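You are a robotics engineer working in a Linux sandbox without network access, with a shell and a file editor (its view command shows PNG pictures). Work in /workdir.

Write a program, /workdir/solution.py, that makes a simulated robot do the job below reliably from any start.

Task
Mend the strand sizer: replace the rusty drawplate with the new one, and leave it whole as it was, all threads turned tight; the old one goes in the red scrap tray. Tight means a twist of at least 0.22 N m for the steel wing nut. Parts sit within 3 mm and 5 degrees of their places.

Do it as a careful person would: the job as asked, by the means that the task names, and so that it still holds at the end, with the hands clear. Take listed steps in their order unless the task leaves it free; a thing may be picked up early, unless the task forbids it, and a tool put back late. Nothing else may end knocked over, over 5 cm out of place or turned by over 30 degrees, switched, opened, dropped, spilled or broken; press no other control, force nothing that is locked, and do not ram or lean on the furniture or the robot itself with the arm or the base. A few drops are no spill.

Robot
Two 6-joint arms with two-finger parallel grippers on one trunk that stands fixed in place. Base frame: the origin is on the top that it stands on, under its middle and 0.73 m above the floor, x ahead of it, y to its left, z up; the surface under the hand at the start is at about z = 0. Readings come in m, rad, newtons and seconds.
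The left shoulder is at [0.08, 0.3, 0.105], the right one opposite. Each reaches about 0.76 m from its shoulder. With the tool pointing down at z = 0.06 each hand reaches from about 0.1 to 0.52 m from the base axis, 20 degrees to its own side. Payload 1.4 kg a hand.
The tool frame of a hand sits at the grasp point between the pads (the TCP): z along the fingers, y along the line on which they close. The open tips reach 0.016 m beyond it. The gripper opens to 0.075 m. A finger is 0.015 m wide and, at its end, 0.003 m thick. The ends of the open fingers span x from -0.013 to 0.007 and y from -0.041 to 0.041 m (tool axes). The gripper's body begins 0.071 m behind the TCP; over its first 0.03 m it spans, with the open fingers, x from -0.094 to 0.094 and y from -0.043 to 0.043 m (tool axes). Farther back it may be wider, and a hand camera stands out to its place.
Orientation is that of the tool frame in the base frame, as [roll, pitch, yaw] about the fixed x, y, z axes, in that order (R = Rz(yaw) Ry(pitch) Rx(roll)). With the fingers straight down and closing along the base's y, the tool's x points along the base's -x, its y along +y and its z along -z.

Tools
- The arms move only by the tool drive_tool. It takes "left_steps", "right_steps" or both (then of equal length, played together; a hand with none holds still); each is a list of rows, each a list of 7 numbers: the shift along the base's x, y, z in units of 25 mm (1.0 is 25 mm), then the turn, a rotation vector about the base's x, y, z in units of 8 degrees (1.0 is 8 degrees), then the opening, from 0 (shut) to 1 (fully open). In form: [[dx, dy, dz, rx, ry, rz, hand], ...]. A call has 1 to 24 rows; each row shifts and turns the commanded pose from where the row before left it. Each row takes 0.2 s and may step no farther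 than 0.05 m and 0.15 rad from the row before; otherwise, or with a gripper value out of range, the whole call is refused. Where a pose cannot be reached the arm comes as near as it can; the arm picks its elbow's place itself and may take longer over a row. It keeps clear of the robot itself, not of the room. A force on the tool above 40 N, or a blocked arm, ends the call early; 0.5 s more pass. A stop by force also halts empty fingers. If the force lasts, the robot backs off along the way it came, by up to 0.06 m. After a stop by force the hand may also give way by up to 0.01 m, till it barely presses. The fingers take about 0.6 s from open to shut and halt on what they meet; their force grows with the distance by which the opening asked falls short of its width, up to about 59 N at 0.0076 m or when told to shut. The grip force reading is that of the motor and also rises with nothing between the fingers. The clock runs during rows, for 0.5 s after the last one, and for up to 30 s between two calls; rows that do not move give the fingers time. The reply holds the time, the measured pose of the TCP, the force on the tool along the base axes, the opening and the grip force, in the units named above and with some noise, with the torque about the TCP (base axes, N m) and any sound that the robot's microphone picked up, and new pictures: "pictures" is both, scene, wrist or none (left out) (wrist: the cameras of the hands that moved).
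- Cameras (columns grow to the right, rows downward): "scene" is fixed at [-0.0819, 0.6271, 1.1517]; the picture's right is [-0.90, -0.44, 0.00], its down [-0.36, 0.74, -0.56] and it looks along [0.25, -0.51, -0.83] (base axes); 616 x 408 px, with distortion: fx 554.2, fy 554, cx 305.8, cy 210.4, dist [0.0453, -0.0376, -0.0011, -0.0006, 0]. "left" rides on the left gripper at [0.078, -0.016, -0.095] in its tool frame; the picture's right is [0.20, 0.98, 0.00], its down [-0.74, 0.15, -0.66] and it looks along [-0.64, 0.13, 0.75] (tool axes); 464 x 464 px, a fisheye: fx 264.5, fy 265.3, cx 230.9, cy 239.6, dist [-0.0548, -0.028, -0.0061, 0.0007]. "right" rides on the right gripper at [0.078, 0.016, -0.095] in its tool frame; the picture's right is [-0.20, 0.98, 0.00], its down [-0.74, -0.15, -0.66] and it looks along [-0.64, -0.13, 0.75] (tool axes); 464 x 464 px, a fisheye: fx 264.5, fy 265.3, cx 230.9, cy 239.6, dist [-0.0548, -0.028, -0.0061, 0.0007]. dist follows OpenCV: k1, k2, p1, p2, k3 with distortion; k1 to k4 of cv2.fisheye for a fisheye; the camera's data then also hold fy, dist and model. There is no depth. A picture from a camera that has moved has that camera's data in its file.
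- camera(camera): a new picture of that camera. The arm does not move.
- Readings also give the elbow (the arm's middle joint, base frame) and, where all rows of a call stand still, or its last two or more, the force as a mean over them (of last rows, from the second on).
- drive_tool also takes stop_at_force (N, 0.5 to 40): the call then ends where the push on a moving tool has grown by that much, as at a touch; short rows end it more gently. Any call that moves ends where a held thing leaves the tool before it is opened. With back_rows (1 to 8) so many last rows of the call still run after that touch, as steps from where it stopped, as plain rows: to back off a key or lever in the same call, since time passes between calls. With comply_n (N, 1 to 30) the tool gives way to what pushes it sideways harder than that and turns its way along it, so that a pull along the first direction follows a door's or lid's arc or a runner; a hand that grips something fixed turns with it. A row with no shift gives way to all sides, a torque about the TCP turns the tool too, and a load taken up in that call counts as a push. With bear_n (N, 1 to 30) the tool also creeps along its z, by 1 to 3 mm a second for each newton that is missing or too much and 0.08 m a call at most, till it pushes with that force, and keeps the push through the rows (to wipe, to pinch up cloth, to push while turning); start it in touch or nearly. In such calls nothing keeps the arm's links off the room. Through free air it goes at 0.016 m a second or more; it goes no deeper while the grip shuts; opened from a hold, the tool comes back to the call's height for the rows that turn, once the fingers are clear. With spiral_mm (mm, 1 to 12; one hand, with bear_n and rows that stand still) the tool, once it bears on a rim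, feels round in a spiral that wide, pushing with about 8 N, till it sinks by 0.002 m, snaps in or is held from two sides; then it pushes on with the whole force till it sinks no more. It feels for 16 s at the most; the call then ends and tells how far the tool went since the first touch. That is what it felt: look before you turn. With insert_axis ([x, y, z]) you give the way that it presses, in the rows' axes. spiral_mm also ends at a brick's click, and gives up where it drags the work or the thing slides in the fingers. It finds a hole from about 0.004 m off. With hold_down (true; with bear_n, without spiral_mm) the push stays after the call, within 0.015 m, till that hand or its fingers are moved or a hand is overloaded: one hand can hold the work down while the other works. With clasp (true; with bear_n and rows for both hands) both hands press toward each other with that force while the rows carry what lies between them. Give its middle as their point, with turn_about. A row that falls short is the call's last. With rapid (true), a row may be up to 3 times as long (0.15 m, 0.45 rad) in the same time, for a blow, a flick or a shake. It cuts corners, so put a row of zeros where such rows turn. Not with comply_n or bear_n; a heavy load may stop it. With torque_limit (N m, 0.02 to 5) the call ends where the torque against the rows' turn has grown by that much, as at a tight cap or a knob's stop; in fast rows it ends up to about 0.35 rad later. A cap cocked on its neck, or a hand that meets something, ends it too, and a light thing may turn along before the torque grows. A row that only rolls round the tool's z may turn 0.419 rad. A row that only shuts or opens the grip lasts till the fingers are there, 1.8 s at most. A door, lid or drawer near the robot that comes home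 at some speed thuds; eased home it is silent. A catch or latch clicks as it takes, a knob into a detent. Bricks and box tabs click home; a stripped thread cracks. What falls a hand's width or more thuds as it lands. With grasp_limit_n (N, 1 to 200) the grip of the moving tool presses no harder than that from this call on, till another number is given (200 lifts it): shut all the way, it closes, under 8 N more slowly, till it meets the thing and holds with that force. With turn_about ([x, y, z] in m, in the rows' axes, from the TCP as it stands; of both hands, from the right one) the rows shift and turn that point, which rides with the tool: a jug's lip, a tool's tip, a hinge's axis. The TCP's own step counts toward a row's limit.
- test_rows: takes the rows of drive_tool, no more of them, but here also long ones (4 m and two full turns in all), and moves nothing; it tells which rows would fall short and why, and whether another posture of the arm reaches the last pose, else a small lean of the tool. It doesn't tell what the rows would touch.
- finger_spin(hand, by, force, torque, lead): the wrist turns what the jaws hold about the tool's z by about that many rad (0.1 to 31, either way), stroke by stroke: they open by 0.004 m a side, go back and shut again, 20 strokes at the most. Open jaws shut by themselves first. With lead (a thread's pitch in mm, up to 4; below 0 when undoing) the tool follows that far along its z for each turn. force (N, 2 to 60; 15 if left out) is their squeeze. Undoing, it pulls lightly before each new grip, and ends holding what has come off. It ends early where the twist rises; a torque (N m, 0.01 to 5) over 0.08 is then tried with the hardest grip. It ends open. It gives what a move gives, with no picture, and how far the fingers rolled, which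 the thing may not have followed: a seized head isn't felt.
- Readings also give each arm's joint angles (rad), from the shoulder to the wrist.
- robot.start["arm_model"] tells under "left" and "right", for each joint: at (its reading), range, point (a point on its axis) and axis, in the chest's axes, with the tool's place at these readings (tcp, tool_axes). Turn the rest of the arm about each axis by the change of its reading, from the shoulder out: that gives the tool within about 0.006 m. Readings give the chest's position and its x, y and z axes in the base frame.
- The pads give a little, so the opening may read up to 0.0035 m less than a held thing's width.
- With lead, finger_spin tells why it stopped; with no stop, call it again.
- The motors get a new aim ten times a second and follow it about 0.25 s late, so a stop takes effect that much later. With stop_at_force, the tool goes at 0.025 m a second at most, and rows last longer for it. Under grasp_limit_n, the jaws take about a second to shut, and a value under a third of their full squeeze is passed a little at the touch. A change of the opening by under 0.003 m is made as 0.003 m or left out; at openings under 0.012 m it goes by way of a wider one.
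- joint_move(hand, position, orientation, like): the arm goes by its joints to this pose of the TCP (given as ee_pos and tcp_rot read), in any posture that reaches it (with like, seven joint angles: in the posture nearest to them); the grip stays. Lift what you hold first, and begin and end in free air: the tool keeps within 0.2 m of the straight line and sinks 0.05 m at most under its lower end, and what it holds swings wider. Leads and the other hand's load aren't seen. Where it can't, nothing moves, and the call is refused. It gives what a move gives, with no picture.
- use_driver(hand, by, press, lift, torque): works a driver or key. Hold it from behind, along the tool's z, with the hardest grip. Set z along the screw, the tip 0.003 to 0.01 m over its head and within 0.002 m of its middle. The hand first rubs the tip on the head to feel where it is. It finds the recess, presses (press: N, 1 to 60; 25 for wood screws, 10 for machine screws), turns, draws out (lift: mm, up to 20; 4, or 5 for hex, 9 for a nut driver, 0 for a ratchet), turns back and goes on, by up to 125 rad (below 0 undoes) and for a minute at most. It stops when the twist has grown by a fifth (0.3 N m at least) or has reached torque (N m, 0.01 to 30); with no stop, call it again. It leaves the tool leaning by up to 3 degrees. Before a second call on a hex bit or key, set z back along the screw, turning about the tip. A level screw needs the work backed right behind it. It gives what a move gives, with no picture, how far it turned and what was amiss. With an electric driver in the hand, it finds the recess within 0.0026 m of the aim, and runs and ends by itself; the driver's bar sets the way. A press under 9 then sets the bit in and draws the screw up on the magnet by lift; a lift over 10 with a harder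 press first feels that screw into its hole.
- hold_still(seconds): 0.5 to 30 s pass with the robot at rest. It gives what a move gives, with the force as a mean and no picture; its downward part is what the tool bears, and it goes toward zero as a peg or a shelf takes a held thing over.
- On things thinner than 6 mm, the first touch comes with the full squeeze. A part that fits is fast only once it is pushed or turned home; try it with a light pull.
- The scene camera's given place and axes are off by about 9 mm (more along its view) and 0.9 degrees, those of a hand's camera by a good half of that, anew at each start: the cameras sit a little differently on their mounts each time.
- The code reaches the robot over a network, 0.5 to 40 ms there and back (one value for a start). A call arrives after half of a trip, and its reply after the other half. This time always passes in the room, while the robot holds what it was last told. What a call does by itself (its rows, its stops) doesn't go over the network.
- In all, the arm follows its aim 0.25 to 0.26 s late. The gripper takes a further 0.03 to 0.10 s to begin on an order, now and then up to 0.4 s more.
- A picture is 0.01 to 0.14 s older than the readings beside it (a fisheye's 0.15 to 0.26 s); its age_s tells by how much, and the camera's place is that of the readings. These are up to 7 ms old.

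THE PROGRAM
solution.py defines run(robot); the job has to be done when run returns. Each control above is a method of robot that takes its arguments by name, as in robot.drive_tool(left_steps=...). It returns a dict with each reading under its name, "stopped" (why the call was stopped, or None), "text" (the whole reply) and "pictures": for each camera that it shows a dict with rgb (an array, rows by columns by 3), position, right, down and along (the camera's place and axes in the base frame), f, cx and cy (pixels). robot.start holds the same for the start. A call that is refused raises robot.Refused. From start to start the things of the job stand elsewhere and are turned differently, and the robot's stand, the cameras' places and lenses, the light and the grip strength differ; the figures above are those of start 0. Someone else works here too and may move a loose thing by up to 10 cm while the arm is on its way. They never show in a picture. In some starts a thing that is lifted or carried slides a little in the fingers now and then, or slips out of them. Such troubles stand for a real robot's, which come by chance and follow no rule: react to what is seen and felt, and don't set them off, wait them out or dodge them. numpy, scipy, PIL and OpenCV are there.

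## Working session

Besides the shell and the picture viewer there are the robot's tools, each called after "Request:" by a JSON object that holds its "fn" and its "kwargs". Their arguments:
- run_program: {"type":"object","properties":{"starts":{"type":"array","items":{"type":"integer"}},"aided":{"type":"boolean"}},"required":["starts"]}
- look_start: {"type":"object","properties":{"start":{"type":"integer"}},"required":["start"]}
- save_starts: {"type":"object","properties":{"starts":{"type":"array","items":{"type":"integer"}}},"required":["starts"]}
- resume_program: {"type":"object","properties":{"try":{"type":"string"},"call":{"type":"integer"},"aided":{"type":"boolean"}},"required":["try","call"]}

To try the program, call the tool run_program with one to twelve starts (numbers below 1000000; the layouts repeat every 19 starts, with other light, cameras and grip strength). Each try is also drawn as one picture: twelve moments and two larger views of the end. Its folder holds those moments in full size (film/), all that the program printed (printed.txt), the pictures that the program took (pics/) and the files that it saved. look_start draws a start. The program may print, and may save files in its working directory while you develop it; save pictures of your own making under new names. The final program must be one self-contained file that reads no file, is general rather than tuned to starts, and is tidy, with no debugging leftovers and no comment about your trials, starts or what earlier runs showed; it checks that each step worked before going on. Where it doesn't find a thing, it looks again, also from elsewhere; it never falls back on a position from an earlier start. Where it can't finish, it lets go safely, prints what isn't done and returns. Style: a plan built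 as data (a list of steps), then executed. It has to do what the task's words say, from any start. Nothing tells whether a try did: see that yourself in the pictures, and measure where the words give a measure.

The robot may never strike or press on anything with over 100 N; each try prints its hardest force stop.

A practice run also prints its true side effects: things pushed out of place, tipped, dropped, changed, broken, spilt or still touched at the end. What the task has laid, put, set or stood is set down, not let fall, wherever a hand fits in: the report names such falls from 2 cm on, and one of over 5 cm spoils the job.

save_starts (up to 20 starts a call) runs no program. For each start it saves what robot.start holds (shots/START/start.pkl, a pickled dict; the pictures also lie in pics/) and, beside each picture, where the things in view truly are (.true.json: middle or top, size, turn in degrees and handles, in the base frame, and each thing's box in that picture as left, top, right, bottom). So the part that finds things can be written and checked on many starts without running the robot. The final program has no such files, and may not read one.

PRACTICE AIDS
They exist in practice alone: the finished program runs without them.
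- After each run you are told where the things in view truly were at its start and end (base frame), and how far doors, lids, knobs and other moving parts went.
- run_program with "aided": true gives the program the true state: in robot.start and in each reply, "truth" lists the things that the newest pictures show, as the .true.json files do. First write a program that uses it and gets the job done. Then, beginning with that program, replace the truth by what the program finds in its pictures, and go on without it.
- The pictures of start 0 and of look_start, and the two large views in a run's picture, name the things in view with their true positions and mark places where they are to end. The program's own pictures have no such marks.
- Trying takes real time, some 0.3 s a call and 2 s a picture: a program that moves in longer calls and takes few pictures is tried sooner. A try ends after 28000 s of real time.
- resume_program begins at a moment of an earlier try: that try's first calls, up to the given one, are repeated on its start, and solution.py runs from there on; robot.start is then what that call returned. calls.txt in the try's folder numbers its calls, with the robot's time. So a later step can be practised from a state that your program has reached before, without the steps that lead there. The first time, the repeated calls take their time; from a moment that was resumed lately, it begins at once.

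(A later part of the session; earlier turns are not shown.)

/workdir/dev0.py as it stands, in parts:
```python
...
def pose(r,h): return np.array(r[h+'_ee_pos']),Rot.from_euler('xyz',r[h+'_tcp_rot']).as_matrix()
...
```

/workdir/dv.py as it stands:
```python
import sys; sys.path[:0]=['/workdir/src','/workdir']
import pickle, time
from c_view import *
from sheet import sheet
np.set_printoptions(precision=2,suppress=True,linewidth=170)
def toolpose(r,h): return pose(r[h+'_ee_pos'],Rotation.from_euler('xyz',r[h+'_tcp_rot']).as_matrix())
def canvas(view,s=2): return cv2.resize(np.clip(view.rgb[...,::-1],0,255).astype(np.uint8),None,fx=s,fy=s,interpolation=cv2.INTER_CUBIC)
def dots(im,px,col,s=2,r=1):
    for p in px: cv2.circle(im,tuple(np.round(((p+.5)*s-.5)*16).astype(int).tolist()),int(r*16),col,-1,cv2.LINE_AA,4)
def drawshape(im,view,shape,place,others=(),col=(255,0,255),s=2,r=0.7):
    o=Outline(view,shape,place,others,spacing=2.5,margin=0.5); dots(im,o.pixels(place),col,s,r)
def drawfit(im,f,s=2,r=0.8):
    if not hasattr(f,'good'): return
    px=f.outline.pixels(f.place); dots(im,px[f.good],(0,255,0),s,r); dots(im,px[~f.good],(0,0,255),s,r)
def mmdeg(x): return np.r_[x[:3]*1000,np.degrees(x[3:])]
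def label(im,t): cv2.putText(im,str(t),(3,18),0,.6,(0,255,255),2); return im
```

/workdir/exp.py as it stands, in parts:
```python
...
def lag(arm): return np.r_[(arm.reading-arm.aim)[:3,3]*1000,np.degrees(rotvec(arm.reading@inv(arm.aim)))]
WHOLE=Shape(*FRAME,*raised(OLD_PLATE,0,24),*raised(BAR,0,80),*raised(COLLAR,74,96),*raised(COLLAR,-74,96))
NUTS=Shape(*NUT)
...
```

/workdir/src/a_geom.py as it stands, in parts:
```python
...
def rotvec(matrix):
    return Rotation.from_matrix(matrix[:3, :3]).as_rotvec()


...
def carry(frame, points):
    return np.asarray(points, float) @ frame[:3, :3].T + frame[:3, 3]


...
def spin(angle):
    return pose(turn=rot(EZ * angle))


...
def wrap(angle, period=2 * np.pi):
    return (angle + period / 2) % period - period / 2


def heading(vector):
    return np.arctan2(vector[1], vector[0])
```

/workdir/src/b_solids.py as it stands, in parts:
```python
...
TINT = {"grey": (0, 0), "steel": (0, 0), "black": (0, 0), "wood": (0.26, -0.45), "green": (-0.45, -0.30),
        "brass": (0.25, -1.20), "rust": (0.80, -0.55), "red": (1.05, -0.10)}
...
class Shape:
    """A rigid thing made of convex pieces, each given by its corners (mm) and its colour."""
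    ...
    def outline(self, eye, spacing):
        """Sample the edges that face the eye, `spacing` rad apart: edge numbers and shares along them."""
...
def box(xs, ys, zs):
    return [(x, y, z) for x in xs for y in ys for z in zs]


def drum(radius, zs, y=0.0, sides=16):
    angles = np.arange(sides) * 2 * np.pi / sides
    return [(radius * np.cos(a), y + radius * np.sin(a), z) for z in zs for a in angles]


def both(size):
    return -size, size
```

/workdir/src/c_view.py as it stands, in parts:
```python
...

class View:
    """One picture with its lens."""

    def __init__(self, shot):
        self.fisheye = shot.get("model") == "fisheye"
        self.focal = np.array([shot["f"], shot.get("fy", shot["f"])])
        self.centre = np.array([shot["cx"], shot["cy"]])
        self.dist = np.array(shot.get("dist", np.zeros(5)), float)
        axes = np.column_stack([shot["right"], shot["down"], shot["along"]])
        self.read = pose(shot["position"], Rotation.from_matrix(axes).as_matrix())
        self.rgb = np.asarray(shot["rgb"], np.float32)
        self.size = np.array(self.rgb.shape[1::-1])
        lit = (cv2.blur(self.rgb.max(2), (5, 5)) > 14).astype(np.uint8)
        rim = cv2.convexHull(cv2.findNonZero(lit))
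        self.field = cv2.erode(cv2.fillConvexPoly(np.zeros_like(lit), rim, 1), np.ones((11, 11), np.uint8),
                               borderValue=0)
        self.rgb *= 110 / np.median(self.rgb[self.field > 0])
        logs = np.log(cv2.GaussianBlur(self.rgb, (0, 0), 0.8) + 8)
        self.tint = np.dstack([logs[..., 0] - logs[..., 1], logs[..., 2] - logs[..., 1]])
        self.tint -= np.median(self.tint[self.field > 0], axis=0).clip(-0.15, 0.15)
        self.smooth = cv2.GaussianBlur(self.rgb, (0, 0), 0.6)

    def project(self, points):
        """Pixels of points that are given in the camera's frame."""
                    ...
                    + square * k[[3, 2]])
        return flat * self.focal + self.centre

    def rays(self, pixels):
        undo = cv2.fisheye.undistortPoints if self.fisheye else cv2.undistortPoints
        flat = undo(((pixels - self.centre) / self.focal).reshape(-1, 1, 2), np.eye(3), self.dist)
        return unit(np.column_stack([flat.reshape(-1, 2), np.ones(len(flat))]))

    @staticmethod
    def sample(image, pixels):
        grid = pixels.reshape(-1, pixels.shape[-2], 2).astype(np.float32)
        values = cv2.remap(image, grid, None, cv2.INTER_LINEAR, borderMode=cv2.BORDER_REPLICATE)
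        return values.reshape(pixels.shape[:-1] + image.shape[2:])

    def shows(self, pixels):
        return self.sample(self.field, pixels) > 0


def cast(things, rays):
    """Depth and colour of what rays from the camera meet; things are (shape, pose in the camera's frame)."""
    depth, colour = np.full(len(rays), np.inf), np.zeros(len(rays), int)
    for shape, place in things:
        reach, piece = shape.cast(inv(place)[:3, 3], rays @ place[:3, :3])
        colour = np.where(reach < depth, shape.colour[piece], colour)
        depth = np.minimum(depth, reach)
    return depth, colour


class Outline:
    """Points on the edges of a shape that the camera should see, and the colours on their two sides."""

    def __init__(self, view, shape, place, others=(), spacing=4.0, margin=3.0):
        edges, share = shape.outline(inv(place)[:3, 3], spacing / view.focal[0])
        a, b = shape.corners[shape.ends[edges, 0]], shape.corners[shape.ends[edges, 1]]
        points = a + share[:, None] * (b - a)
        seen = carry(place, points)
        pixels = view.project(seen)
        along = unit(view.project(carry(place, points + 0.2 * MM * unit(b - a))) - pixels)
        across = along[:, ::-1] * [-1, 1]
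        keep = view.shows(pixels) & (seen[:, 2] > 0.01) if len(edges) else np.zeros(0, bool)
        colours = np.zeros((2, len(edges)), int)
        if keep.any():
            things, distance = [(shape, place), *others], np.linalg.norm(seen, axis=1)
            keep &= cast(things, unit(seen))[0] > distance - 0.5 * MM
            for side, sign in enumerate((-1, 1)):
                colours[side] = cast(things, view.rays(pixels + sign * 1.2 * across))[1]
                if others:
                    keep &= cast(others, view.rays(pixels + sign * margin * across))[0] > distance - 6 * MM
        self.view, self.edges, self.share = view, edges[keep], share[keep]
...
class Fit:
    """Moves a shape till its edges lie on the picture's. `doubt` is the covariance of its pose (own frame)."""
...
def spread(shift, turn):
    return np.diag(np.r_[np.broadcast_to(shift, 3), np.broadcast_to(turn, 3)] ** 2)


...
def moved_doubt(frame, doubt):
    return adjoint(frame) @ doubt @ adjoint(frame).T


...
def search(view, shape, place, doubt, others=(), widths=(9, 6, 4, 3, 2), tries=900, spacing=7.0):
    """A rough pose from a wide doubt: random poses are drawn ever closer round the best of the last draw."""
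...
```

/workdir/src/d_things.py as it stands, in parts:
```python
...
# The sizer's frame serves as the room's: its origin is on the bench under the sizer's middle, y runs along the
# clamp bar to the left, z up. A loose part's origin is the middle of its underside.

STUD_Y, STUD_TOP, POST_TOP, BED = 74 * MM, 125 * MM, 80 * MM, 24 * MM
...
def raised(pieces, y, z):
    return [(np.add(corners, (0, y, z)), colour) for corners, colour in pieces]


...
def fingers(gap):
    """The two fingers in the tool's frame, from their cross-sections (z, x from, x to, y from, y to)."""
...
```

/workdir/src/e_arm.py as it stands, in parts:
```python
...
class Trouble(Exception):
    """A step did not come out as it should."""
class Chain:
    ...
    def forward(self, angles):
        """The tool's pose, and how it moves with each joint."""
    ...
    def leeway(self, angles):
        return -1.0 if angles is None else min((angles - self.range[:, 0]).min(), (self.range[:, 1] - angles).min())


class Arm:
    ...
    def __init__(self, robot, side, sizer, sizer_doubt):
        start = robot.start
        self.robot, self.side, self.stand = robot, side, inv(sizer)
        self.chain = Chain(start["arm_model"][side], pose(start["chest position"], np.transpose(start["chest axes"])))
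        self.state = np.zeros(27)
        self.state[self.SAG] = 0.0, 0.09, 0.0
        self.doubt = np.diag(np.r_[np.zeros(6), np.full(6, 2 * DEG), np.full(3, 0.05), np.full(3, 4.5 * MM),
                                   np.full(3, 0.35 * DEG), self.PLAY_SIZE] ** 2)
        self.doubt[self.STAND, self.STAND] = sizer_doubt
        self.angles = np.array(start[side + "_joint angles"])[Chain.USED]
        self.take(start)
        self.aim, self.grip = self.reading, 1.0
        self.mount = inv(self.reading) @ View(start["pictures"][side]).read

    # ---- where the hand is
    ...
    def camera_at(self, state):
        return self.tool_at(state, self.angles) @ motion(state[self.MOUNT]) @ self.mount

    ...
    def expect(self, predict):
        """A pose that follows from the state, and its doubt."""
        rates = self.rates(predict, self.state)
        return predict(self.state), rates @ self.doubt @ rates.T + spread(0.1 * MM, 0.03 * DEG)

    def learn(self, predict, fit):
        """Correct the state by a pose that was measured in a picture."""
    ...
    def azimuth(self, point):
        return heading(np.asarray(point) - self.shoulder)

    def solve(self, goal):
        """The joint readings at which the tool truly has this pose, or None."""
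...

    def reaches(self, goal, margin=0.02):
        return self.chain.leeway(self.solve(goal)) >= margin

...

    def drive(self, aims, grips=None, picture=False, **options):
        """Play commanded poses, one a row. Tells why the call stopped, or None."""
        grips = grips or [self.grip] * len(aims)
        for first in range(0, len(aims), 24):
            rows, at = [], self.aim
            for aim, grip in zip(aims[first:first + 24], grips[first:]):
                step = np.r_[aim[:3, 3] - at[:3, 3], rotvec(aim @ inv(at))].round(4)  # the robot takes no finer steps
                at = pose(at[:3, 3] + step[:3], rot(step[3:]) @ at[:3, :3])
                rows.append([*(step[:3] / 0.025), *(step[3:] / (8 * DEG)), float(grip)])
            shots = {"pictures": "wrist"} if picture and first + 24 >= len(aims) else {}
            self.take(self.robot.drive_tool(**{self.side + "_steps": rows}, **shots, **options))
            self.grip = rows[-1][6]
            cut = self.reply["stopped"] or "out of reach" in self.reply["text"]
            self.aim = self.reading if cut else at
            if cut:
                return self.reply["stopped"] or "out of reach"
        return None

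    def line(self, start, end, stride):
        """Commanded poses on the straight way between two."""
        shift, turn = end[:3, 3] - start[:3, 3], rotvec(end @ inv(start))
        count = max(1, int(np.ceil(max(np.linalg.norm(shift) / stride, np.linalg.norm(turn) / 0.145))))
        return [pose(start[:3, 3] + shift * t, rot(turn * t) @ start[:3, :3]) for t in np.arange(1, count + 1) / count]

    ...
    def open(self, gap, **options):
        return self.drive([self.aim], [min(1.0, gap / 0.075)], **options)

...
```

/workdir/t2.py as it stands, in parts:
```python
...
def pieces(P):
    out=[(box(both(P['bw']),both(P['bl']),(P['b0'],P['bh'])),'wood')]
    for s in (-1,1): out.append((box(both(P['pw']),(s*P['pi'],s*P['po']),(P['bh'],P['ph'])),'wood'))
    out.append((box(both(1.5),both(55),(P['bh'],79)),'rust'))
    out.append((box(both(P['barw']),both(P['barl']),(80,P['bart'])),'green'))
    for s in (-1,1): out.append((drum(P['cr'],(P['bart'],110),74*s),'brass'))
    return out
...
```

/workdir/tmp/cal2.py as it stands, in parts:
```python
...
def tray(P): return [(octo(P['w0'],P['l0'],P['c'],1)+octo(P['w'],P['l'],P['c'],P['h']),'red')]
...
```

View /workdir/tmp/s.png

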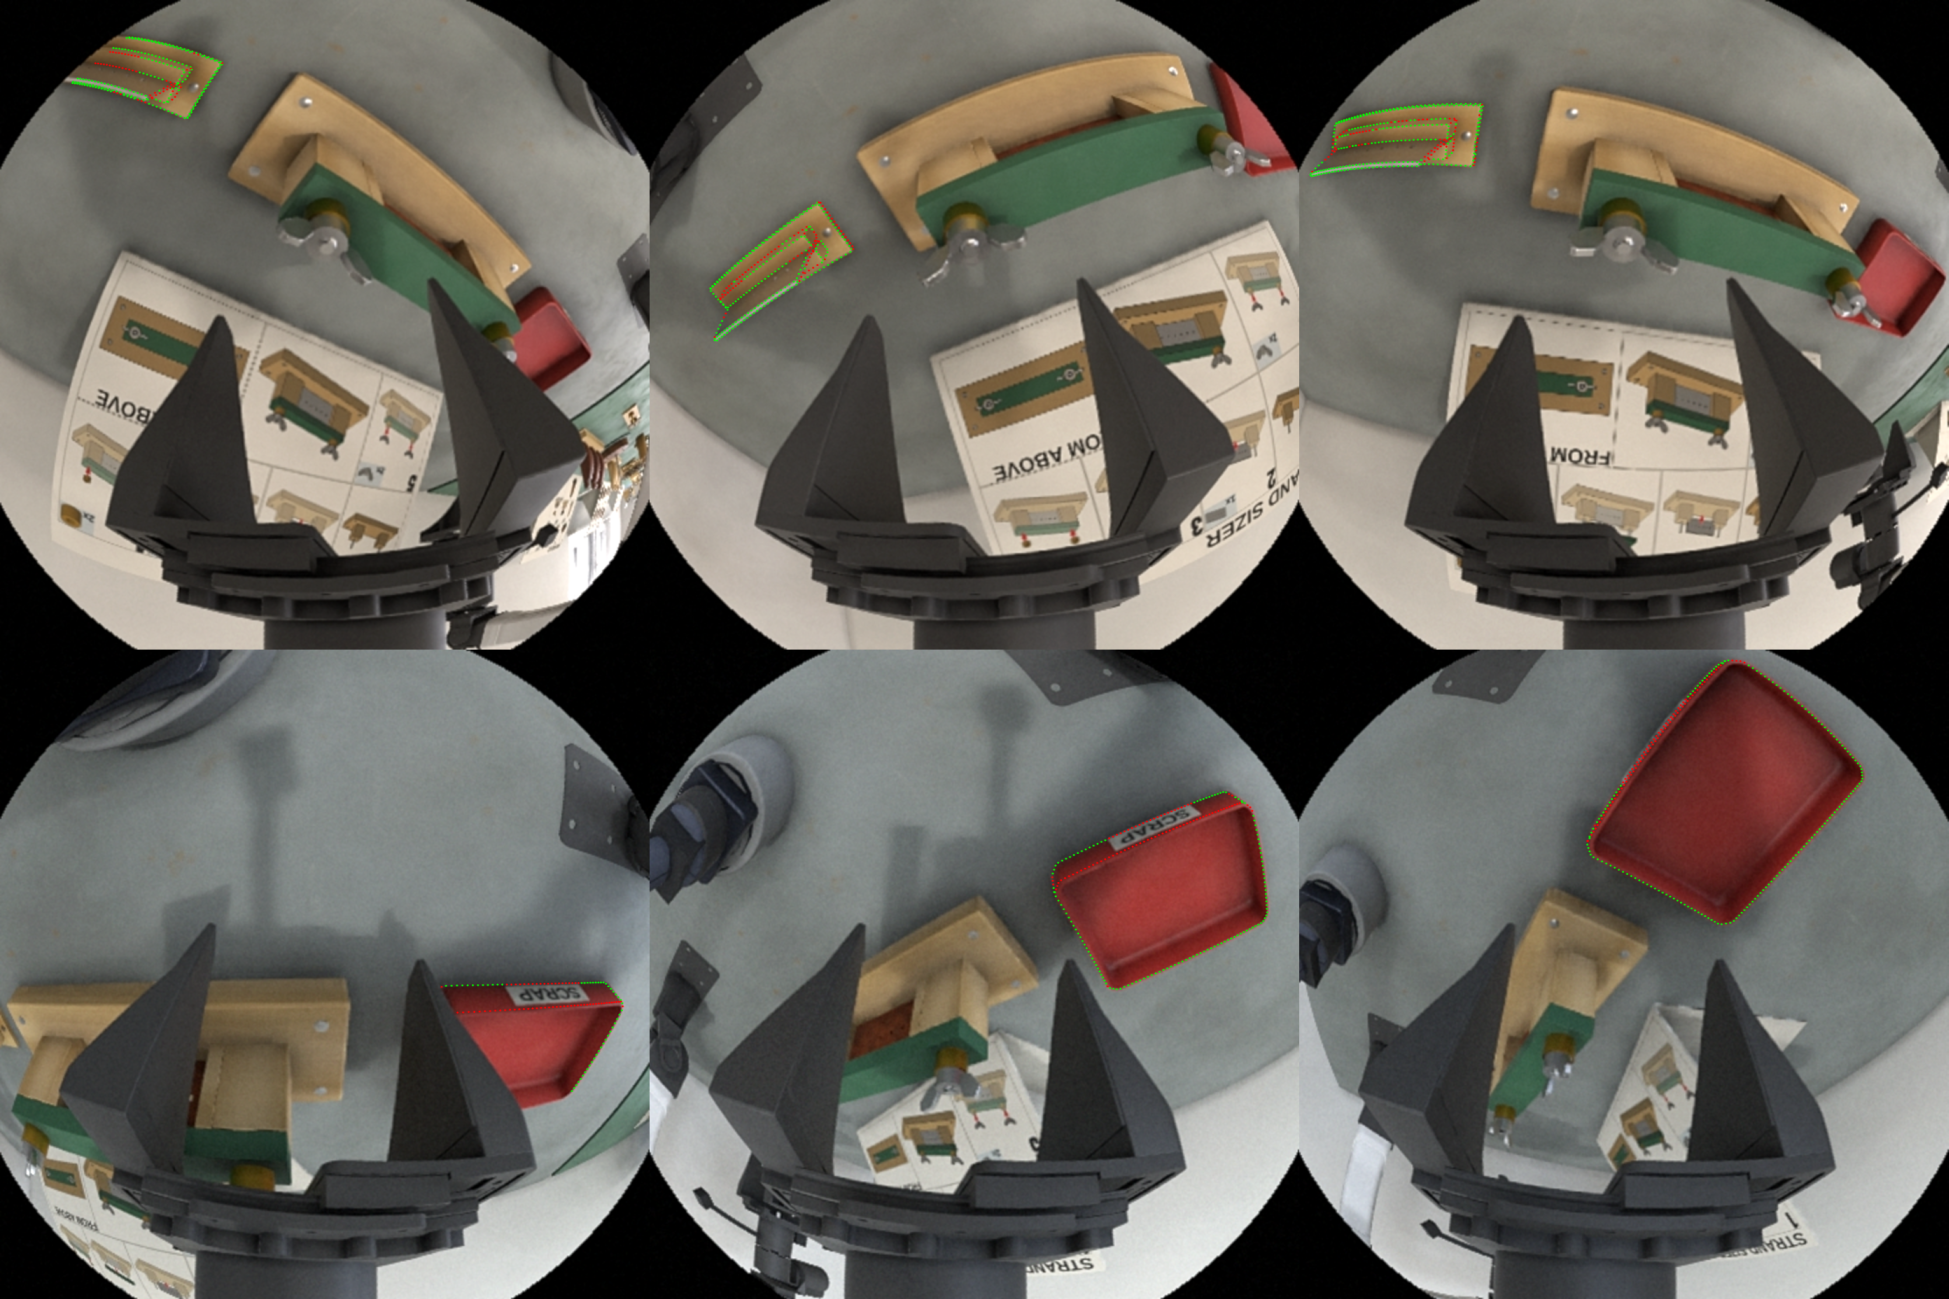

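```bash
cd /workdir; cat > tmp/cal3.py <<'E'
import sys; sys.path.insert(0,'/workdir')
from exp import *
from ba import *
O=pickle.load(open('/workdir/tmp/cal.pkl','rb'))
def crop(im,view,p,s,half=55):
    c=((view.project(p)+.5)*s).astype(int);M=np.float32([[1,0,half*s-c[0]],[0,1,half*s-c[1]]]);return cv2.warpAffine(im,M,(2*half*s,2*half*s))
ims=[]
for o in O:
    if o['match']<.8: continue
    for y in (-.074,.074):
        pl=inv(o['cam'])@pose([0,y,.11])@spin(np.pi/2);oth=[(fingers(o['gap']),o['hand']),(PALM,o['hand'])]
        if np.linalg.norm(pl[:3,3])<.175 and len(Outline(o['view'],NUTS,pl,oth).points)>60:
            im=canvas(o['view'],4);a=crop(im,o['view'],carry(pl,[0,0,.012]),4)
            drawshape(im,o['view'],NUTS,pl,oth,s=4,r=.9);ims.append((np.linalg.norm(pl[:3,3]),np.vstack([a,crop(im,o['view'],carry(pl,[0,0,.012]),4)])))
print(len(ims));ims=[i for _,i in sorted(ims,key=lambda t:t[0])]
cv2.imwrite('tmp/s.png',np.vstack([np.hstack(ims[0:8:2]),np.hstack(ims[8:16:2])]))
E
python3 tmp/cal3.py
```

```text
20
```

View /workdir/tmp/s.png

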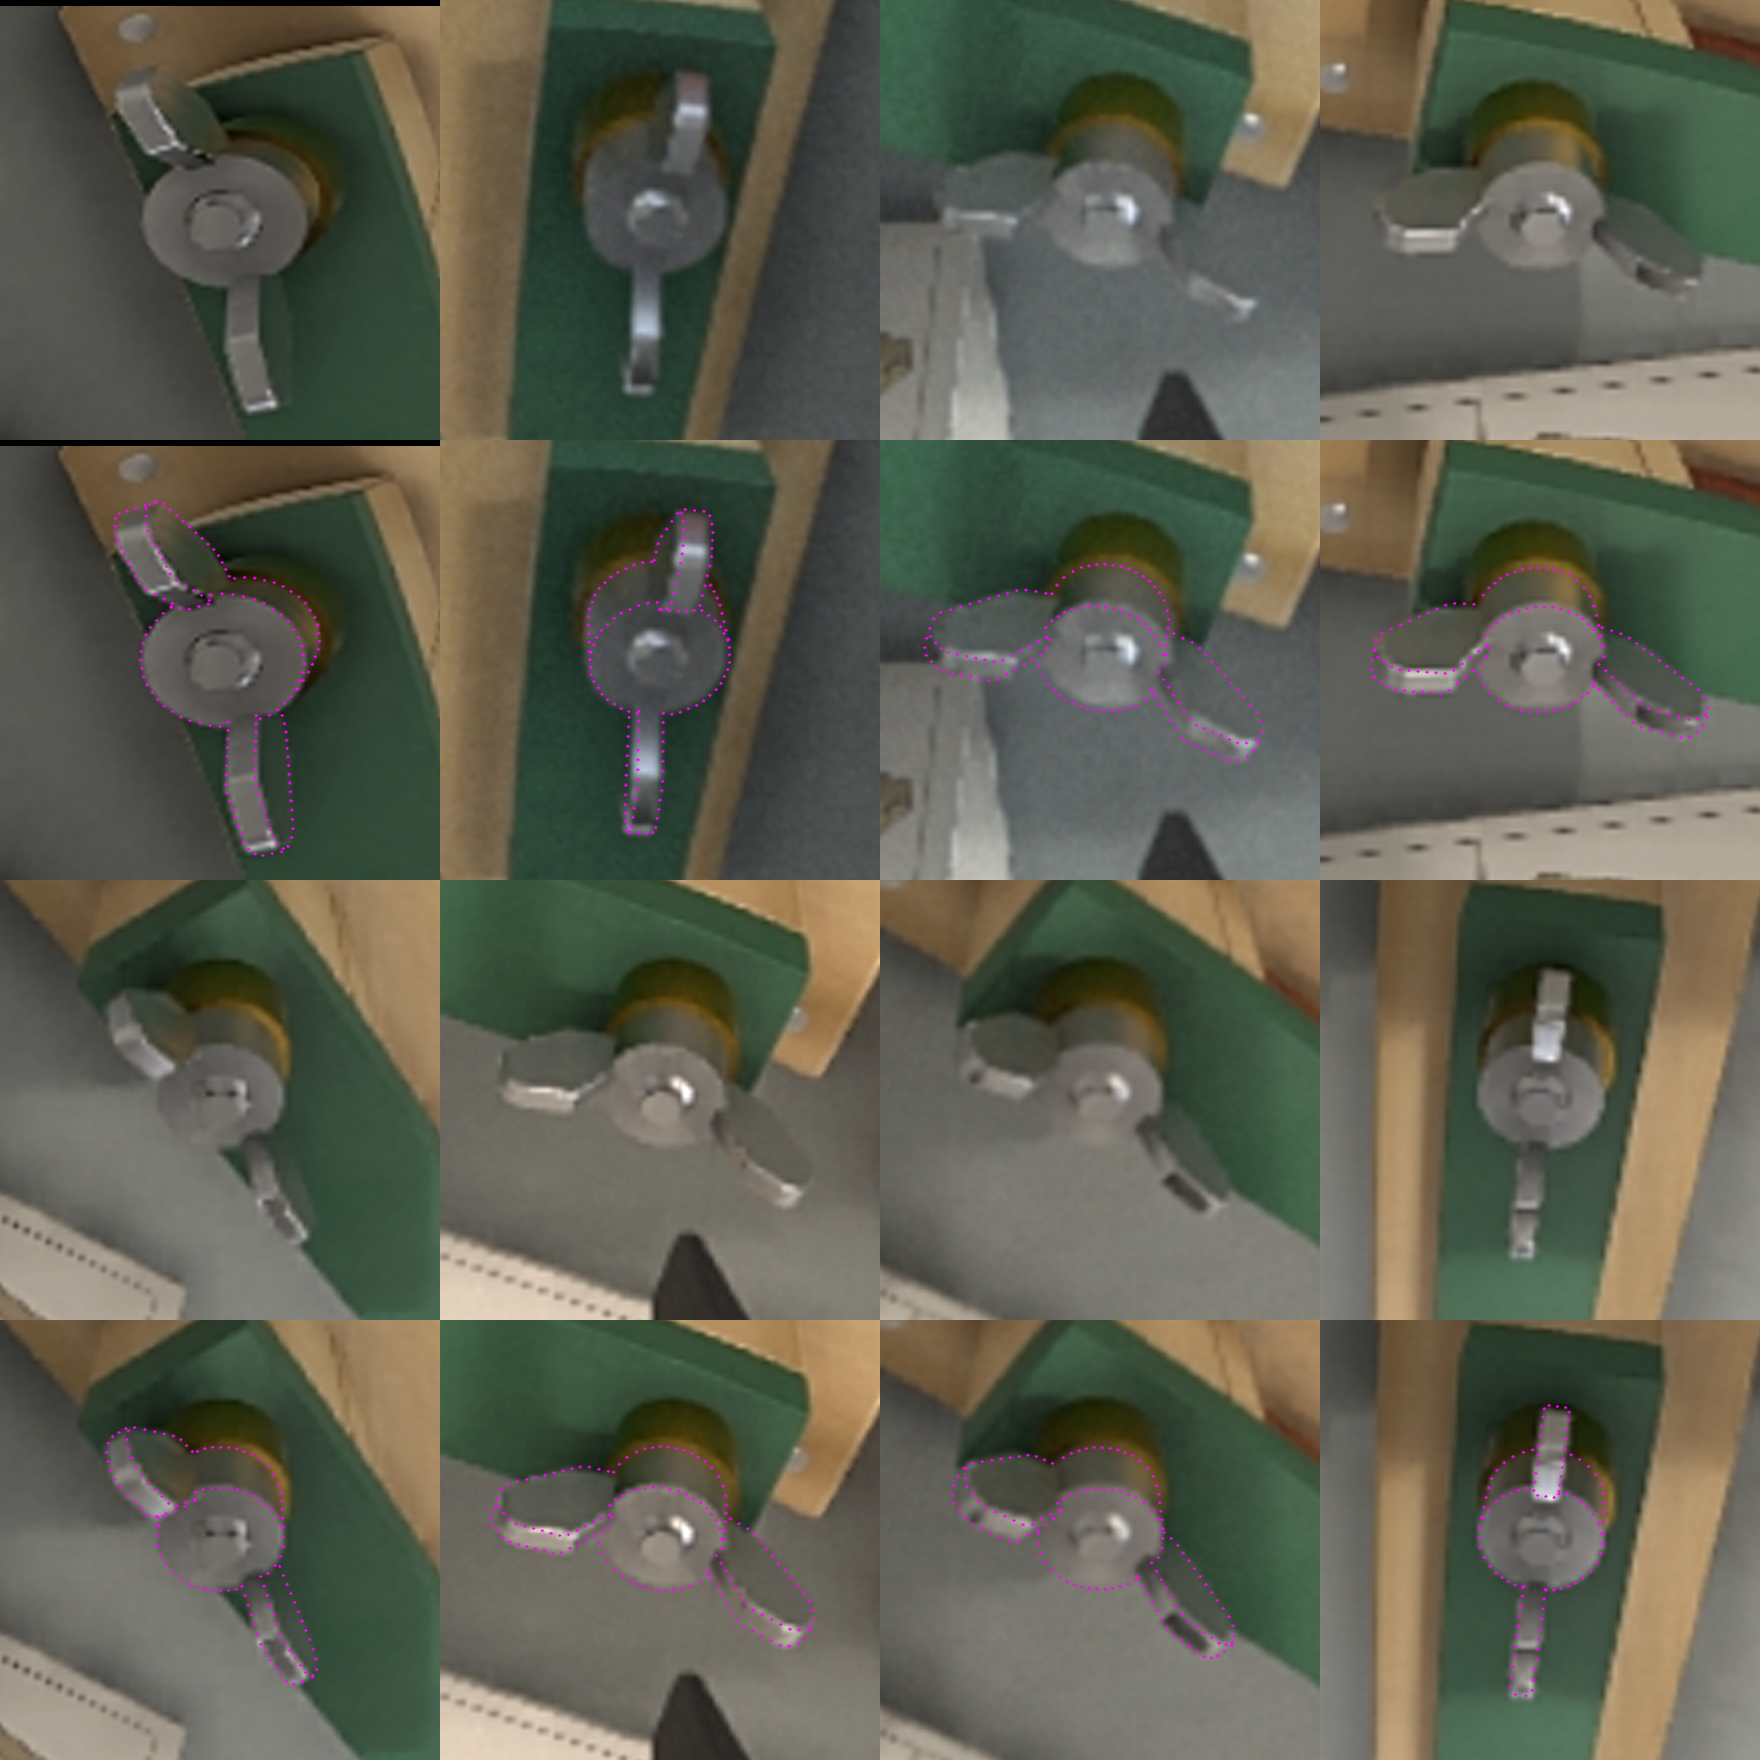

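```bash
cd /workdir; python3 - <<'E'
s=open('src/d_things.py').read()
s=s[:s.index("STUD_Y,")]+'''STUD_Y, STUD_TOP, POST_TOP, THREAD_TOP, PITCH = 74 * MM, 125 * MM, 80 * MM, 117.5 * MM, 1.25 * MM
TIP = 15.5 * MM


def chamfered(x, y, z, cut):
    return box(both(x), both(y - cut), (z,)) + box(both(x - cut), both(y), (z,))


def placed(pieces, place):
    return [(carry(place, np.array(corners) * MM) / MM, colour) for corners, colour in pieces]


FRAME = [(box(both(44.8), both(124.9), (1.5, 22.2)), "wood")]
FRAME += [(box(both(16.8), (47 * s, 91.7 * s), (22.2, 80)), "wood") for s in (-1, 1)]
STUDS = [(drum(4, (80, 122), 74 * s, 12) + drum(2.7, (125,), 74 * s, 12), "steel") for s in (-1, 1)]
BAR = [(box(both(16.9), both(91.8), (0, 15.5)), "green")]
COLLAR = [(drum(10.7, (0, 14)), "brass")]
WING = [(8, 1), (14, 2.5), (24.2, 15), (24.2, 20), (21.5, 22.7), (14, 22), (8, 12)]
NUT = [(drum(9.5, (0, 12)), "steel")]
NUT += [([(r * s, y, z) for r, z in WING for y in both(1.7)], "steel") for s in (-1, 1)]
OLD_PLATE, NEW_PLATE = ([(box(both(1.5), both(55), (0, 55)), colour)] for colour in ("rust", "steel"))
RACK = [(box(both(24.9), both(75), (0, 5)), "wood")]
RACK += [(box((2 * s, 13.8 * s), both(57.7), (5, 20.5)), "wood") for s in (-1, 1)]
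TRAY = [(chamfered(57.7, 83, 1, 7) + chamfered(60.1, 84.6, 28, 7), "red")]
ROBOT = [(drum(45, (0, 70)), "black"), (drum(26, (70, 600)), "black")]
ROBOT += [(box((15, 105), (255 * s, 345 * s), (0, 240)), "black") for s in (-1, 1)]
ROBOT += [(box((22, 98), (198 * s, 402 * s), (0, 5)), "black") for s in (-1, 1)]

# A finger's cross-sections in the tool's frame: z, x from, x to, y from, y to.
FINGER = np.array([(15.4, -6.7, 5.1, 0, 2.9), (-10.7, -29.2, 5.1, 0.6, 7.35), (-54.4, -61.6, 5.5, 3.6, 25.1)])
PALM = Shape((box((-90, 15), both(75), (-130, -50)), "black"))


def finger_cuts(gap, side, sections=FINGER):
    return [box((a, b), side * (gap / MM / 2 + np.array([c, d])), (z,)) for z, a, b, c, d in sections]


def fingers(gap):
    cuts = [finger_cuts(gap, side) for side in (-1, 1)]
    return Shape(*[(finger[k] + finger[k + 1], "black") for finger in cuts for k in (0, 1)])


def hand_points(gap):
    """Points all over the hand's lower parts, in the tool's frame: fingers, body and camera."""
    sections = np.vstack([np.linspace(FINGER[0], FINGER[1], 3), np.linspace(FINGER[1], FINGER[2], 4)[1:]])
    points = [point for side in (-1, 1) for cut in finger_cuts(gap, side, sections) for point in cut]
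    points += box(np.linspace(-94, 7, 6), np.linspace(-50, 50, 6), (-66, -100))
    points += box((35, 62, 92), (-30, 0, 30), (-82,))
    return np.array(points) * MM


class Thing:
    """Something on the bench: its shape, and its pose if that is known."""

    def __init__(self, name, pieces, place=None):
        self.name, self.pieces, self.shape, self.place = name, pieces, Shape(*pieces), place
        self.colour = pieces[0][1]
        self.low, self.high = (np.array([edge(corners, axis=0) for corners, _ in pieces]) * MM for edge in (np.min, np.max))
        self.size = self.high.max(0) - self.low.min(0)

    def distance(self, points):
        """How far points are from the boxes round the thing's pieces."""
        inside = carry(inv(self.place), points)[..., None, :]
        return np.linalg.norm(inside - inside.clip(self.low, self.high), axis=-1).min(-1)


class Part(Thing):
    """A part that the fingers take across its `width`, with the grasp point `hold` above its underside.

    It belongs at `home`, and is free of the sizer once its underside is above `entry`.
    """

    def __init__(self, name, pieces, home, entry, width, hold, grip_yaws, turns):
        super().__init__(name, pieces, home)
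        self.home, self.entry, self.width, self.hold = home, entry, width, hold
        self.grip_yaws, self.turns = np.array(grip_yaws) * DEG, np.array(turns) * DEG
        self.mounted = True
        corners = self.shape.corners
        self.points = np.vstack([np.linspace(corners, corners * (1, -1, 1), 9 if self.size[1] > 0.05 else 1)]).reshape(-1, 3)


ALL_ROUND = range(0, 360, 30)


def nut(name, y):
    return Part(name, NUT, pose((0, y, 110 * MM)), STUD_TOP, 19 * MM, 19.5 * MM, (0, 180), ALL_ROUND)


def collar(name, y):
    return Part(name, COLLAR, pose((0, y, 96 * MM)), STUD_TOP, 21.4 * MM, 18.5 * MM, ALL_ROUND, ALL_ROUND)


def plate(name, pieces):
    return Part(name, pieces, pose((0, 0, 24.3 * MM)), POST_TOP, 3 * MM, 50 * MM, (90, -90), (0, 180))


def bar(name):
    return Part(name, BAR, pose((0, 0, POST_TOP)), STUD_TOP, 34 * MM, 18.5 * MM, (90, -90), (0, 180))
'''
open('src/d_things.py','w').write(s)

s=open('src/e_arm.py').read()
s=s.replace('''        self.aim, self.grip = self.reading, 1.0
''','''        self.aim, self.grip = self.reading, 1.0
        self.load, self.held = None, None
''')
old=s[s.index("    def reaches("):s.index("    def drive(")]
new='''    def reaches(self, goal):
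        return self.chain.leeway(self.solve(goal)) >= 0.04

    def eased(self, goal):
        """A pose, leaning outward no more than it takes to reach it, and the joint readings for it."""
        lean, outward = 0.0, self.azimuth(goal[:3, 3])
        while lean < 40 * DEG:
            leaning = pose(goal[:3, 3], tilt(lean, outward) @ goal[:3, :3])
            angles = self.solve(leaning)
            lack = 0.02 - self.chain.leeway(angles)
            if lack <= 0:
                return leaning, angles
            lean += min(0.45 * lack + 0.1 * DEG, 6 * DEG)
        raise Trouble(f"the {self.side} arm does not reach a pose")

    def aim_for(self, goal):
        return self.chain.forward(self.eased(goal)[1])[0]

'''
s=s.replace(old,new)
s=s[:s.index("    def line(")]+'''    @staticmethod
    def line(start, end, stride):
        """Commanded poses on the straight way between two. A mere roll may go in longer rows."""
        shift, turn = end[:3, 3] - start[:3, 3], rotvec(end @ inv(start))
        way, angle = np.linalg.norm(shift), np.linalg.norm(turn)
        off_axis = np.linalg.norm(np.cross(turn, start[:3, 2]))
        count = min(max(way / stride, angle / 0.145), max(way / (1.3 * MM), angle / 0.41, off_axis / (2 * DEG)))
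        count = max(1, int(np.ceil(count)))
        return [pose(start[:3, 3] + shift * t, rot(turn * t) @ start[:3, :3]) for t in np.arange(1, count + 1) / count]

    def way(self, start, goals, stride=0.035):
        aims = [start]
        for goal in goals:
            aims += self.line(aims[-1], self.aim_for(goal), stride)
        return aims[1:]

    def move(self, *goals, stride=0.035, **options):
        return self.drive(self.way(self.aim, goals, stride), **options)

    def creep(self, goal, stride=0.01, **options):
        """A short move that allows for how far the soft joints now trail their command."""
        lag = (self.aim[:3, 3] - self.reading[:3, 3]).clip(-3 * MM, 3 * MM)
        twist = rotvec(self.aim @ inv(self.reading)).clip(-DEG, DEG)
        aim = self.aim_for(goal)
        return self.drive(self.line(self.aim, pose(aim[:3, 3] + lag, rot(twist) @ aim[:3, :3]), stride), **options)

    def open(self, *gaps):
        return self.drive([self.aim] * len(gaps), [np.clip(gap / 0.075, 0, 1) for gap in gaps])

    def picture(self):
        return View(self.robot.camera(camera=self.side)["pictures"][self.side])


def tilt(lean, toward):
    """The turn that makes downward fingers lean toward a heading."""
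    return rot(lean * np.array([np.sin(toward), -np.cos(toward), 0]))


def downward(at, yaw, lean=0.0, toward=0.0):
    """A tool pose with the fingers down and the camera looking along `yaw`; the fingers may lean."""
    return pose(at, tilt(lean, toward) @ rot(EZ * yaw) @ np.diag([-1.0, 1, -1]))
'''
open('src/e_arm.py','w').write(s)

s=open('src/c_view.py').read()
s=s.replace('''    def shows(self, pixels):
        return self.sample(self.field, pixels) > 0
''','''    def shows(self, pixels):
        return (self.sample(self.field, pixels) > 0) & (abs(pixels / self.size - 0.5) < 0.495).all(-1)

    def coloured(self, colour):
        """Which pixels have one of the bright colours."""
        tint = np.array(TINT[colour])
        share = self.tint @ tint / (tint @ tint)
        aside = abs(self.tint @ tint[::-1] * 1.0 - 2 * self.tint[..., 1] * tint[0]) / (tint @ tint)
        return ((share > 0.5) & (aside < 0.3 * share + 0.05)).astype(np.uint8)

    def overhead(self, image, height=0.0):
        """An image of this view, laid on a level plane and seen from above, on the cells of GRID."""
        seen = carry(inv(self.pose), GRID + EZ * height)
        pixels = self.project(seen)
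        return self.sample(image, pixels) * (self.shows(pixels) & (seen[..., 2] > 0.5 * np.linalg.norm(seen, axis=-1)))
''')
s=s.replace('''class View:
    """One picture with its lens."""
''','''CELL, SPAN = 2.5 * MM, 0.55
GRID = np.stack(np.meshgrid(*[np.arange(-SPAN, SPAN, CELL)] * 2, [0.0]), axis=-1)[:, :, 0]


class View:
    """One picture with its lens. `pose` and `doubt` tell where the camera was, `blinds` what is in its way."""
''')
s=s.replace('''        self.rgb = np.asarray''','''        self.pose, self.doubt, self.blinds = self.read, spread(10 * MM, DEG), []
        self.rgb = np.asarray''')
s=s.replace("abs(self.tint @ tint[::-1] * 1.0 - 2 * self.tint[..., 1] * tint[0])","abs(self.tint @ (tint[::-1] * [1, -1]))")
open('src/c_view.py','w').write(s)

s=open('exp.py').read()
s=s.replace("WHOLE=Shape","def raised(p,y,z): return placed(p,pose((0,y*MM,z*MM)))\nWHOLE=Shape")
open('exp.py','w').write(s)
E
cat > src/f_bench.py <<'E'
from e_arm import *  # dev


# ---------------------------------------------------------------- what is known of the bench

def on_top(shift, turn):
    """The doubt of a thing that stands on a level top."""
    return spread(np.array([shift, shift, 0.3 * MM]), np.array([0.2 * DEG, 0.2 * DEG, turn]))


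def upright(place):
    return pose(place[:3, 3]) @ spin(heading(place[:3, 0]))


def patches(view, mask, height):
    """The patches of a mask, laid on a level plane: the middle, the long axis (as y) and the sides of each."""
    flat = cv2.morphologyEx(view.overhead(mask, height), cv2.MORPH_CLOSE, np.ones((3, 3), np.uint8))
    for contour in cv2.findContours(flat, cv2.RETR_EXTERNAL, cv2.CHAIN_APPROX_SIMPLE)[0]:
        middle, sides, angle = cv2.minAreaRect(contour)
        yaw = wrap(angle * DEG + (sides[0] > sides[1]) * np.pi / 2, np.pi)
        yield pose([*(np.array(middle) * CELL - SPAN), 0]) @ spin(yaw), (np.sort(sides) + 1) * CELL


def sighting(view, shape, place, doubt, others, wide=False):
    """Fit a shape near a pose on the bench. The fit's `found` is the pose at which it is seen."""
    seen = inv(view.pose) @ place
    doubt = doubt + moved_doubt(inv(seen), view.doubt)
    others = view.blinds + [(other.shape, inv(view.pose) @ other.place) for other in others]
    fit = Fit(view, shape, search(view, shape, seen, doubt, others) if wide else seen, doubt, others)
    fit.found = view.pose @ fit.place
    return fit


def spot(view, shape, colour, height, size, others=(), least=0.6):
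    """Look for a shape anywhere in a picture, starting from the patches of a colour that have about this size."""
    guesses = [(abs(np.log(sides / size)).sum(), place) for place, sides in patches(view, view.coloured(colour), height)
               if 0.45 * size[1] < sides[1] < 1.6 * size[1] + 0.02 and 0.4 * size[0] < sides[0] < 2.5 * size[0] + 0.02]
    fits = [sighting(view, shape, place, on_top(4 * MM + 0.05 * size[1], 6 * DEG), others, wide=True)
            for _, place in sorted(guesses, key=lambda guess: guess[0])[:3]]
    return max((fit for fit in fits if fit.match >= least and fit.count >= 15), key=lambda fit: fit.match, default=None)


class Bench:
    """Where the things are, in the sizer's frame, and which cells of the bench were seen bare."""

    def __init__(self):
        self.sizer, self.robot = Thing("sizer", FRAME + STUDS, pose()), Thing("robot", ROBOT)
        self.tray, self.rack = Thing("scrap tray", TRAY), Thing("plate rack", RACK)
        parts = [nut("right wing nut", -STUD_Y), nut("left wing nut", STUD_Y), collar("right collar", -STUD_Y),
                 collar("left collar", STUD_Y), bar("clamp bar"), plate("rusty plate", OLD_PLATE),
                 plate("new plate", NEW_PLATE)]
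        self.parts = {part.name: part for part in parts}
        self.parts["new plate"].place, self.parts["new plate"].mounted = None, False
        self.bare = np.zeros(GRID.shape[:2], bool)

    def things(self, *but):
        things = [self.sizer, self.tray, self.rack, *self.parts.values()]
        return [thing for thing in things if thing.place is not None and thing not in but]

    def landmark(self):
        """The sizer with the parts on it that cannot turn, as one shape, and all other things."""
        fixed = [self.sizer] + [part for part in self.parts.values() if part.mounted and part.pieces is not NUT]
        return Shape(*[piece for thing in fixed for piece in placed(thing.pieces, thing.place)]), self.things(*fixed)

    def clearance(self, points, *but):
        return min(thing.distance(points).min() for thing in [self.robot, *self.things(*but)])

    # ---- seeing

    def look(self, arm):
        """Take a hand picture, and learn from it where the hand is and how it holds its load."""
        view = arm.picture()
        view.blinds = [(fingers(arm.gap), arm.hand), (PALM, arm.hand)]
        load = [(arm.load.shape, arm.hand @ arm.held)] if arm.load else []
        view.blinds += load
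        view.pose, view.doubt = arm.expect(arm.camera_at)
        shape, others = self.landmark()
        unsure = np.trace(view.doubt[:3, :3]) > (4 * MM) ** 2
        for wide in (True,) if unsure else (False, True):
            view.fit = fit = sighting(view, shape, pose(), spread(0.5 * MM, 0.2 * DEG), others, wide)
            view.located = fit.match > 0.65 and fit.count > 60
            if view.located or len(fit.outline.points) < 70:
                break
        if view.located:
            arm.learn(lambda state: inv(arm.camera_at(state)), fit)
            view.pose, view.doubt = arm.expect(arm.camera_at)
        self.note_bare(view)
        return view

    def note_bare(self, view):
        view.bare = bare_cells(view)
        self.bare |= view.bare

    def sight(self, view, thing, doubt, wide=False):
        return sighting(view, thing.shape, thing.place, doubt, self.things(thing), wide)


def bare_cells(view):
    """The cells that show nothing but the bench's plain top."""
    level = cv2.GaussianBlur(view.rgb.mean(2), (0, 0), 1.0)
    grey = np.linalg.norm(view.tint, axis=2) < 0.13
    near = view.overhead(level * grey)[np.linalg.norm(GRID, axis=2) < 0.2]
    if (near > 60).sum() < 200:
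        return np.zeros(GRID.shape[:2], bool)
    usual = np.median(near[near > 60])
    ripple = cv2.morphologyEx(level, cv2.MORPH_GRADIENT, np.ones((3, 3), np.uint8))
    plain = grey & (level > 0.6 * usual) & (level < 1.3 * usual) & (ripple < 0.14 * usual)
    flat = view.overhead(plain.astype(np.uint8)) * (np.linalg.norm(GRID - view.pose[:3, 3], axis=2) < 2.2 * view.pose[2, 3])
    return cv2.morphologyEx(flat, cv2.MORPH_OPEN, np.ones((9, 9), np.uint8)) > 0
E
cat > tmp/t1.py <<'E'
import sys; sys.path.insert(0,'/workdir')
from dv import *
from f_bench import *
import json,glob
ims=[]
for s in range(19):
    st=pickle.load(open(f'shots/{s}/start.pkl','rb'));t=json.load(open(glob.glob(f'shots/{s}/pics/*scene.true.json')[0]));t=t if isinstance(t,list) else t['things']
    c=[x['centre'] for x in t if x['name']=='green clamp bar'][0]
    t0=time.time();v=View(st['pictures']['scene']);B=Bench();shape,oth=B.landmark()
    f=spot(v,shape,'green',.094,np.array([.034,.184]),least=.4)
    if f is None: print(s,'none');continue
    P=f.found;print(s,round(f.match,2),f.count,(P[:3,3]-[c[0],c[1],0])*1000,np.degrees(rotvec(P)),round(time.time()-t0,1),end=' ')
    v.pose=inv(f.place);v.doubt=spread(1*MM,.1*DEG)
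    tr=spot(v,B.tray.shape,'red',.015,np.array([.12,.17]),[B.sizer],.4)
    rk=spot(v,Shape(*RACK,*placed(NEW_PLATE,pose((0,0,.006)))),'wood',.01,np.array([.05,.15]),[B.sizer],.4)
    for x in (tr,rk): print('|',None if x is None else (round(x.match,2),x.count,x.found[:3,3]*1000,round(np.degrees(heading(x.found[:3,0])),1)),end='')
    print()
    top=np.dstack([v.overhead(v.rgb[...,k].copy()) for k in (2,1,0)]).clip(0,255).astype(np.uint8);b=bare_cells(v);top[b]=top[b]*.6+np.array([0,100,0])
    ims.append(label(np.ascontiguousarray(top.transpose(1,0,2)[::-1,::-1][60:340,40:400]),s))
ims+=[ims[0]*0]*(20-len(ims))
cv2.imwrite('tmp/s.png',np.vstack([np.hstack(ims[i:i+5]) for i in range(0,20,5)]))
E
python3 tmp/t1.py
```

```text
0 0.56 134 [ 35.66 -20.63   1.36] [ 0.14 -0.74 -0.01] 0.7 | None| (np.float64(0.63), 67, array([   1.12, -260.49,    0.5 ]), np.float64(0.2))
1 0.83 297 [20.63 13.17 -6.1 ] [ 0.22 -0.44  0.3 ] 1.7 | (np.float64(0.88), 82, array([ 19.34, 260.9 ,   0.16]), np.float64(0.2))| None
2 0.79 218 [ 8.04 23.04 -6.64] [0.88 0.2  0.26] 1.0 | None| (np.float64(0.64), 70, array([  -0.65, -250.67,    0.13]), np.float64(0.1))
3 0.82 260 [ 15.79  -3.57 -12.39] [ 0.22 -0.37 -0.24] 1.2 | None| (np.float64(0.67), 101, array([  -0.49, -248.67,    0.79]), np.float64(0.0))
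4 0.8 285 [-26.23  -5.11 -12.54] [-0.02  0.15  0.77] 1.2 | (np.float64(0.85), 92, array([ 17.81, 259.05,   1.04]), np.float64(0.4))| (np.float64(0.58), 109, array([   0.11, -250.58,   -0.21]), np.float64(0.1))
5 0.77 261 [ 13.15  17.12 -12.29] [ 0.43 -0.08 -0.21] 1.2 | (np.float64(0.84), 79, array([ 19.06, 261.4 ,  -0.41]), np.float64(0.4))| None
6 0.85 272 [  4.81 -12.4   -2.21] [ 0.05 -0.45 -0.4 ] 1.1 | None| (np.float64(0.66), 95, array([  -0.32, -249.9 ,    0.16]), np.float64(0.9))
7 0.73 196 [10.15  3.96 -5.6 ] [0.35 0.14 0.14] 0.8 | (np.float64(0.87), 64, array([ 19.11, 259.98,   0.84]), np.float64(0.2))| (np.float64(0.54), 59, array([249.39, 145.89,   1.07]), np.float64(-24.5))
8 0.85 252 [15.53 14.07 -4.92] [ 0.01 -0.1   0.78] 0.9 | None| (np.float64(0.53), 84, array([  -0.82, -248.89,    0.05]), np.float64(0.5))
9 0.61 203 [ 5.24 -0.67  6.99] [-0.12 -0.29  0.74] 1.0 | (np.float64(0.49), 61, array([ 19.67, 260.66,   1.23]), np.float64(-0.3))| (np.float64(0.8), 136, array([   0.24, -251.56,    1.19]), np.float64(0.2))
10 0.8 201 [ 9.11  0.61 -2.59] [ 0.05  0.02 -0.02] 0.7 | None| (np.float64(0.74), 70, array([  -0.57, -250.12,    0.52]), np.float64(0.4))
11 0.54 196 [  7.13   2.91 -19.46] [-0.5  -0.9  -0.65] 1.1 | (np.float64(0.8), 81, array([ 18.09, 259.14,   0.97]), np.float64(-1.0))| None
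12 0.83 269 [ -8.47 -20.38 -18.46] [-0.28  0.56 -0.78] 1.1 | None| (np.float64(0.52), 104, array([  -0.79, -250.47,    0.25]), np.float64(0.1))
13 0.82 257 [  5.54   4.82 -11.28] [-0.34  0.34  0.62] 1.6 | (np.float64(0.82), 89, array([ 19.15, 261.65,   0.9 ]), np.float64(-0.1))| (np.float64(0.44), 68, array([   2.83, -247.41,    0.22]), np.float64(4.6))
14 0.83 292 [ 18.15  -1.02 -23.06] [-0.63 -0.13 -0.19] 1.7 | (np.float64(0.88), 83, array([ 20.19, 262.04,  -1.13]), np.float64(0.3))| None
15 0.73 235 [ 3.06 -0.16  8.5 ] [-0.77 -0.1  -0.61] 1.7 | None| (np.float64(0.79), 104, array([  -0.37, -246.75,    1.42]), np.float64(-0.2))
16 0.79 250 [11.15 -8.88  7.38] [-0.66 -0.2  -0.34] 1.9 | None| (np.float64(0.75), 106, array([   0.44, -249.05,    0.98]), np.float64(0.1))
17 none
18 0.86 290 [-14.03 -12.39  -2.85] [-0.74  0.81 -0.45] 1.1 | (np.float64(0.44), 31, array([ -8.03, 189.27,  -0.97]), np.float64(-103.7))| (np.float64(0.58), 104, array([  -0.96, -250.33,   -0.17]), np.float64(0.4))
```

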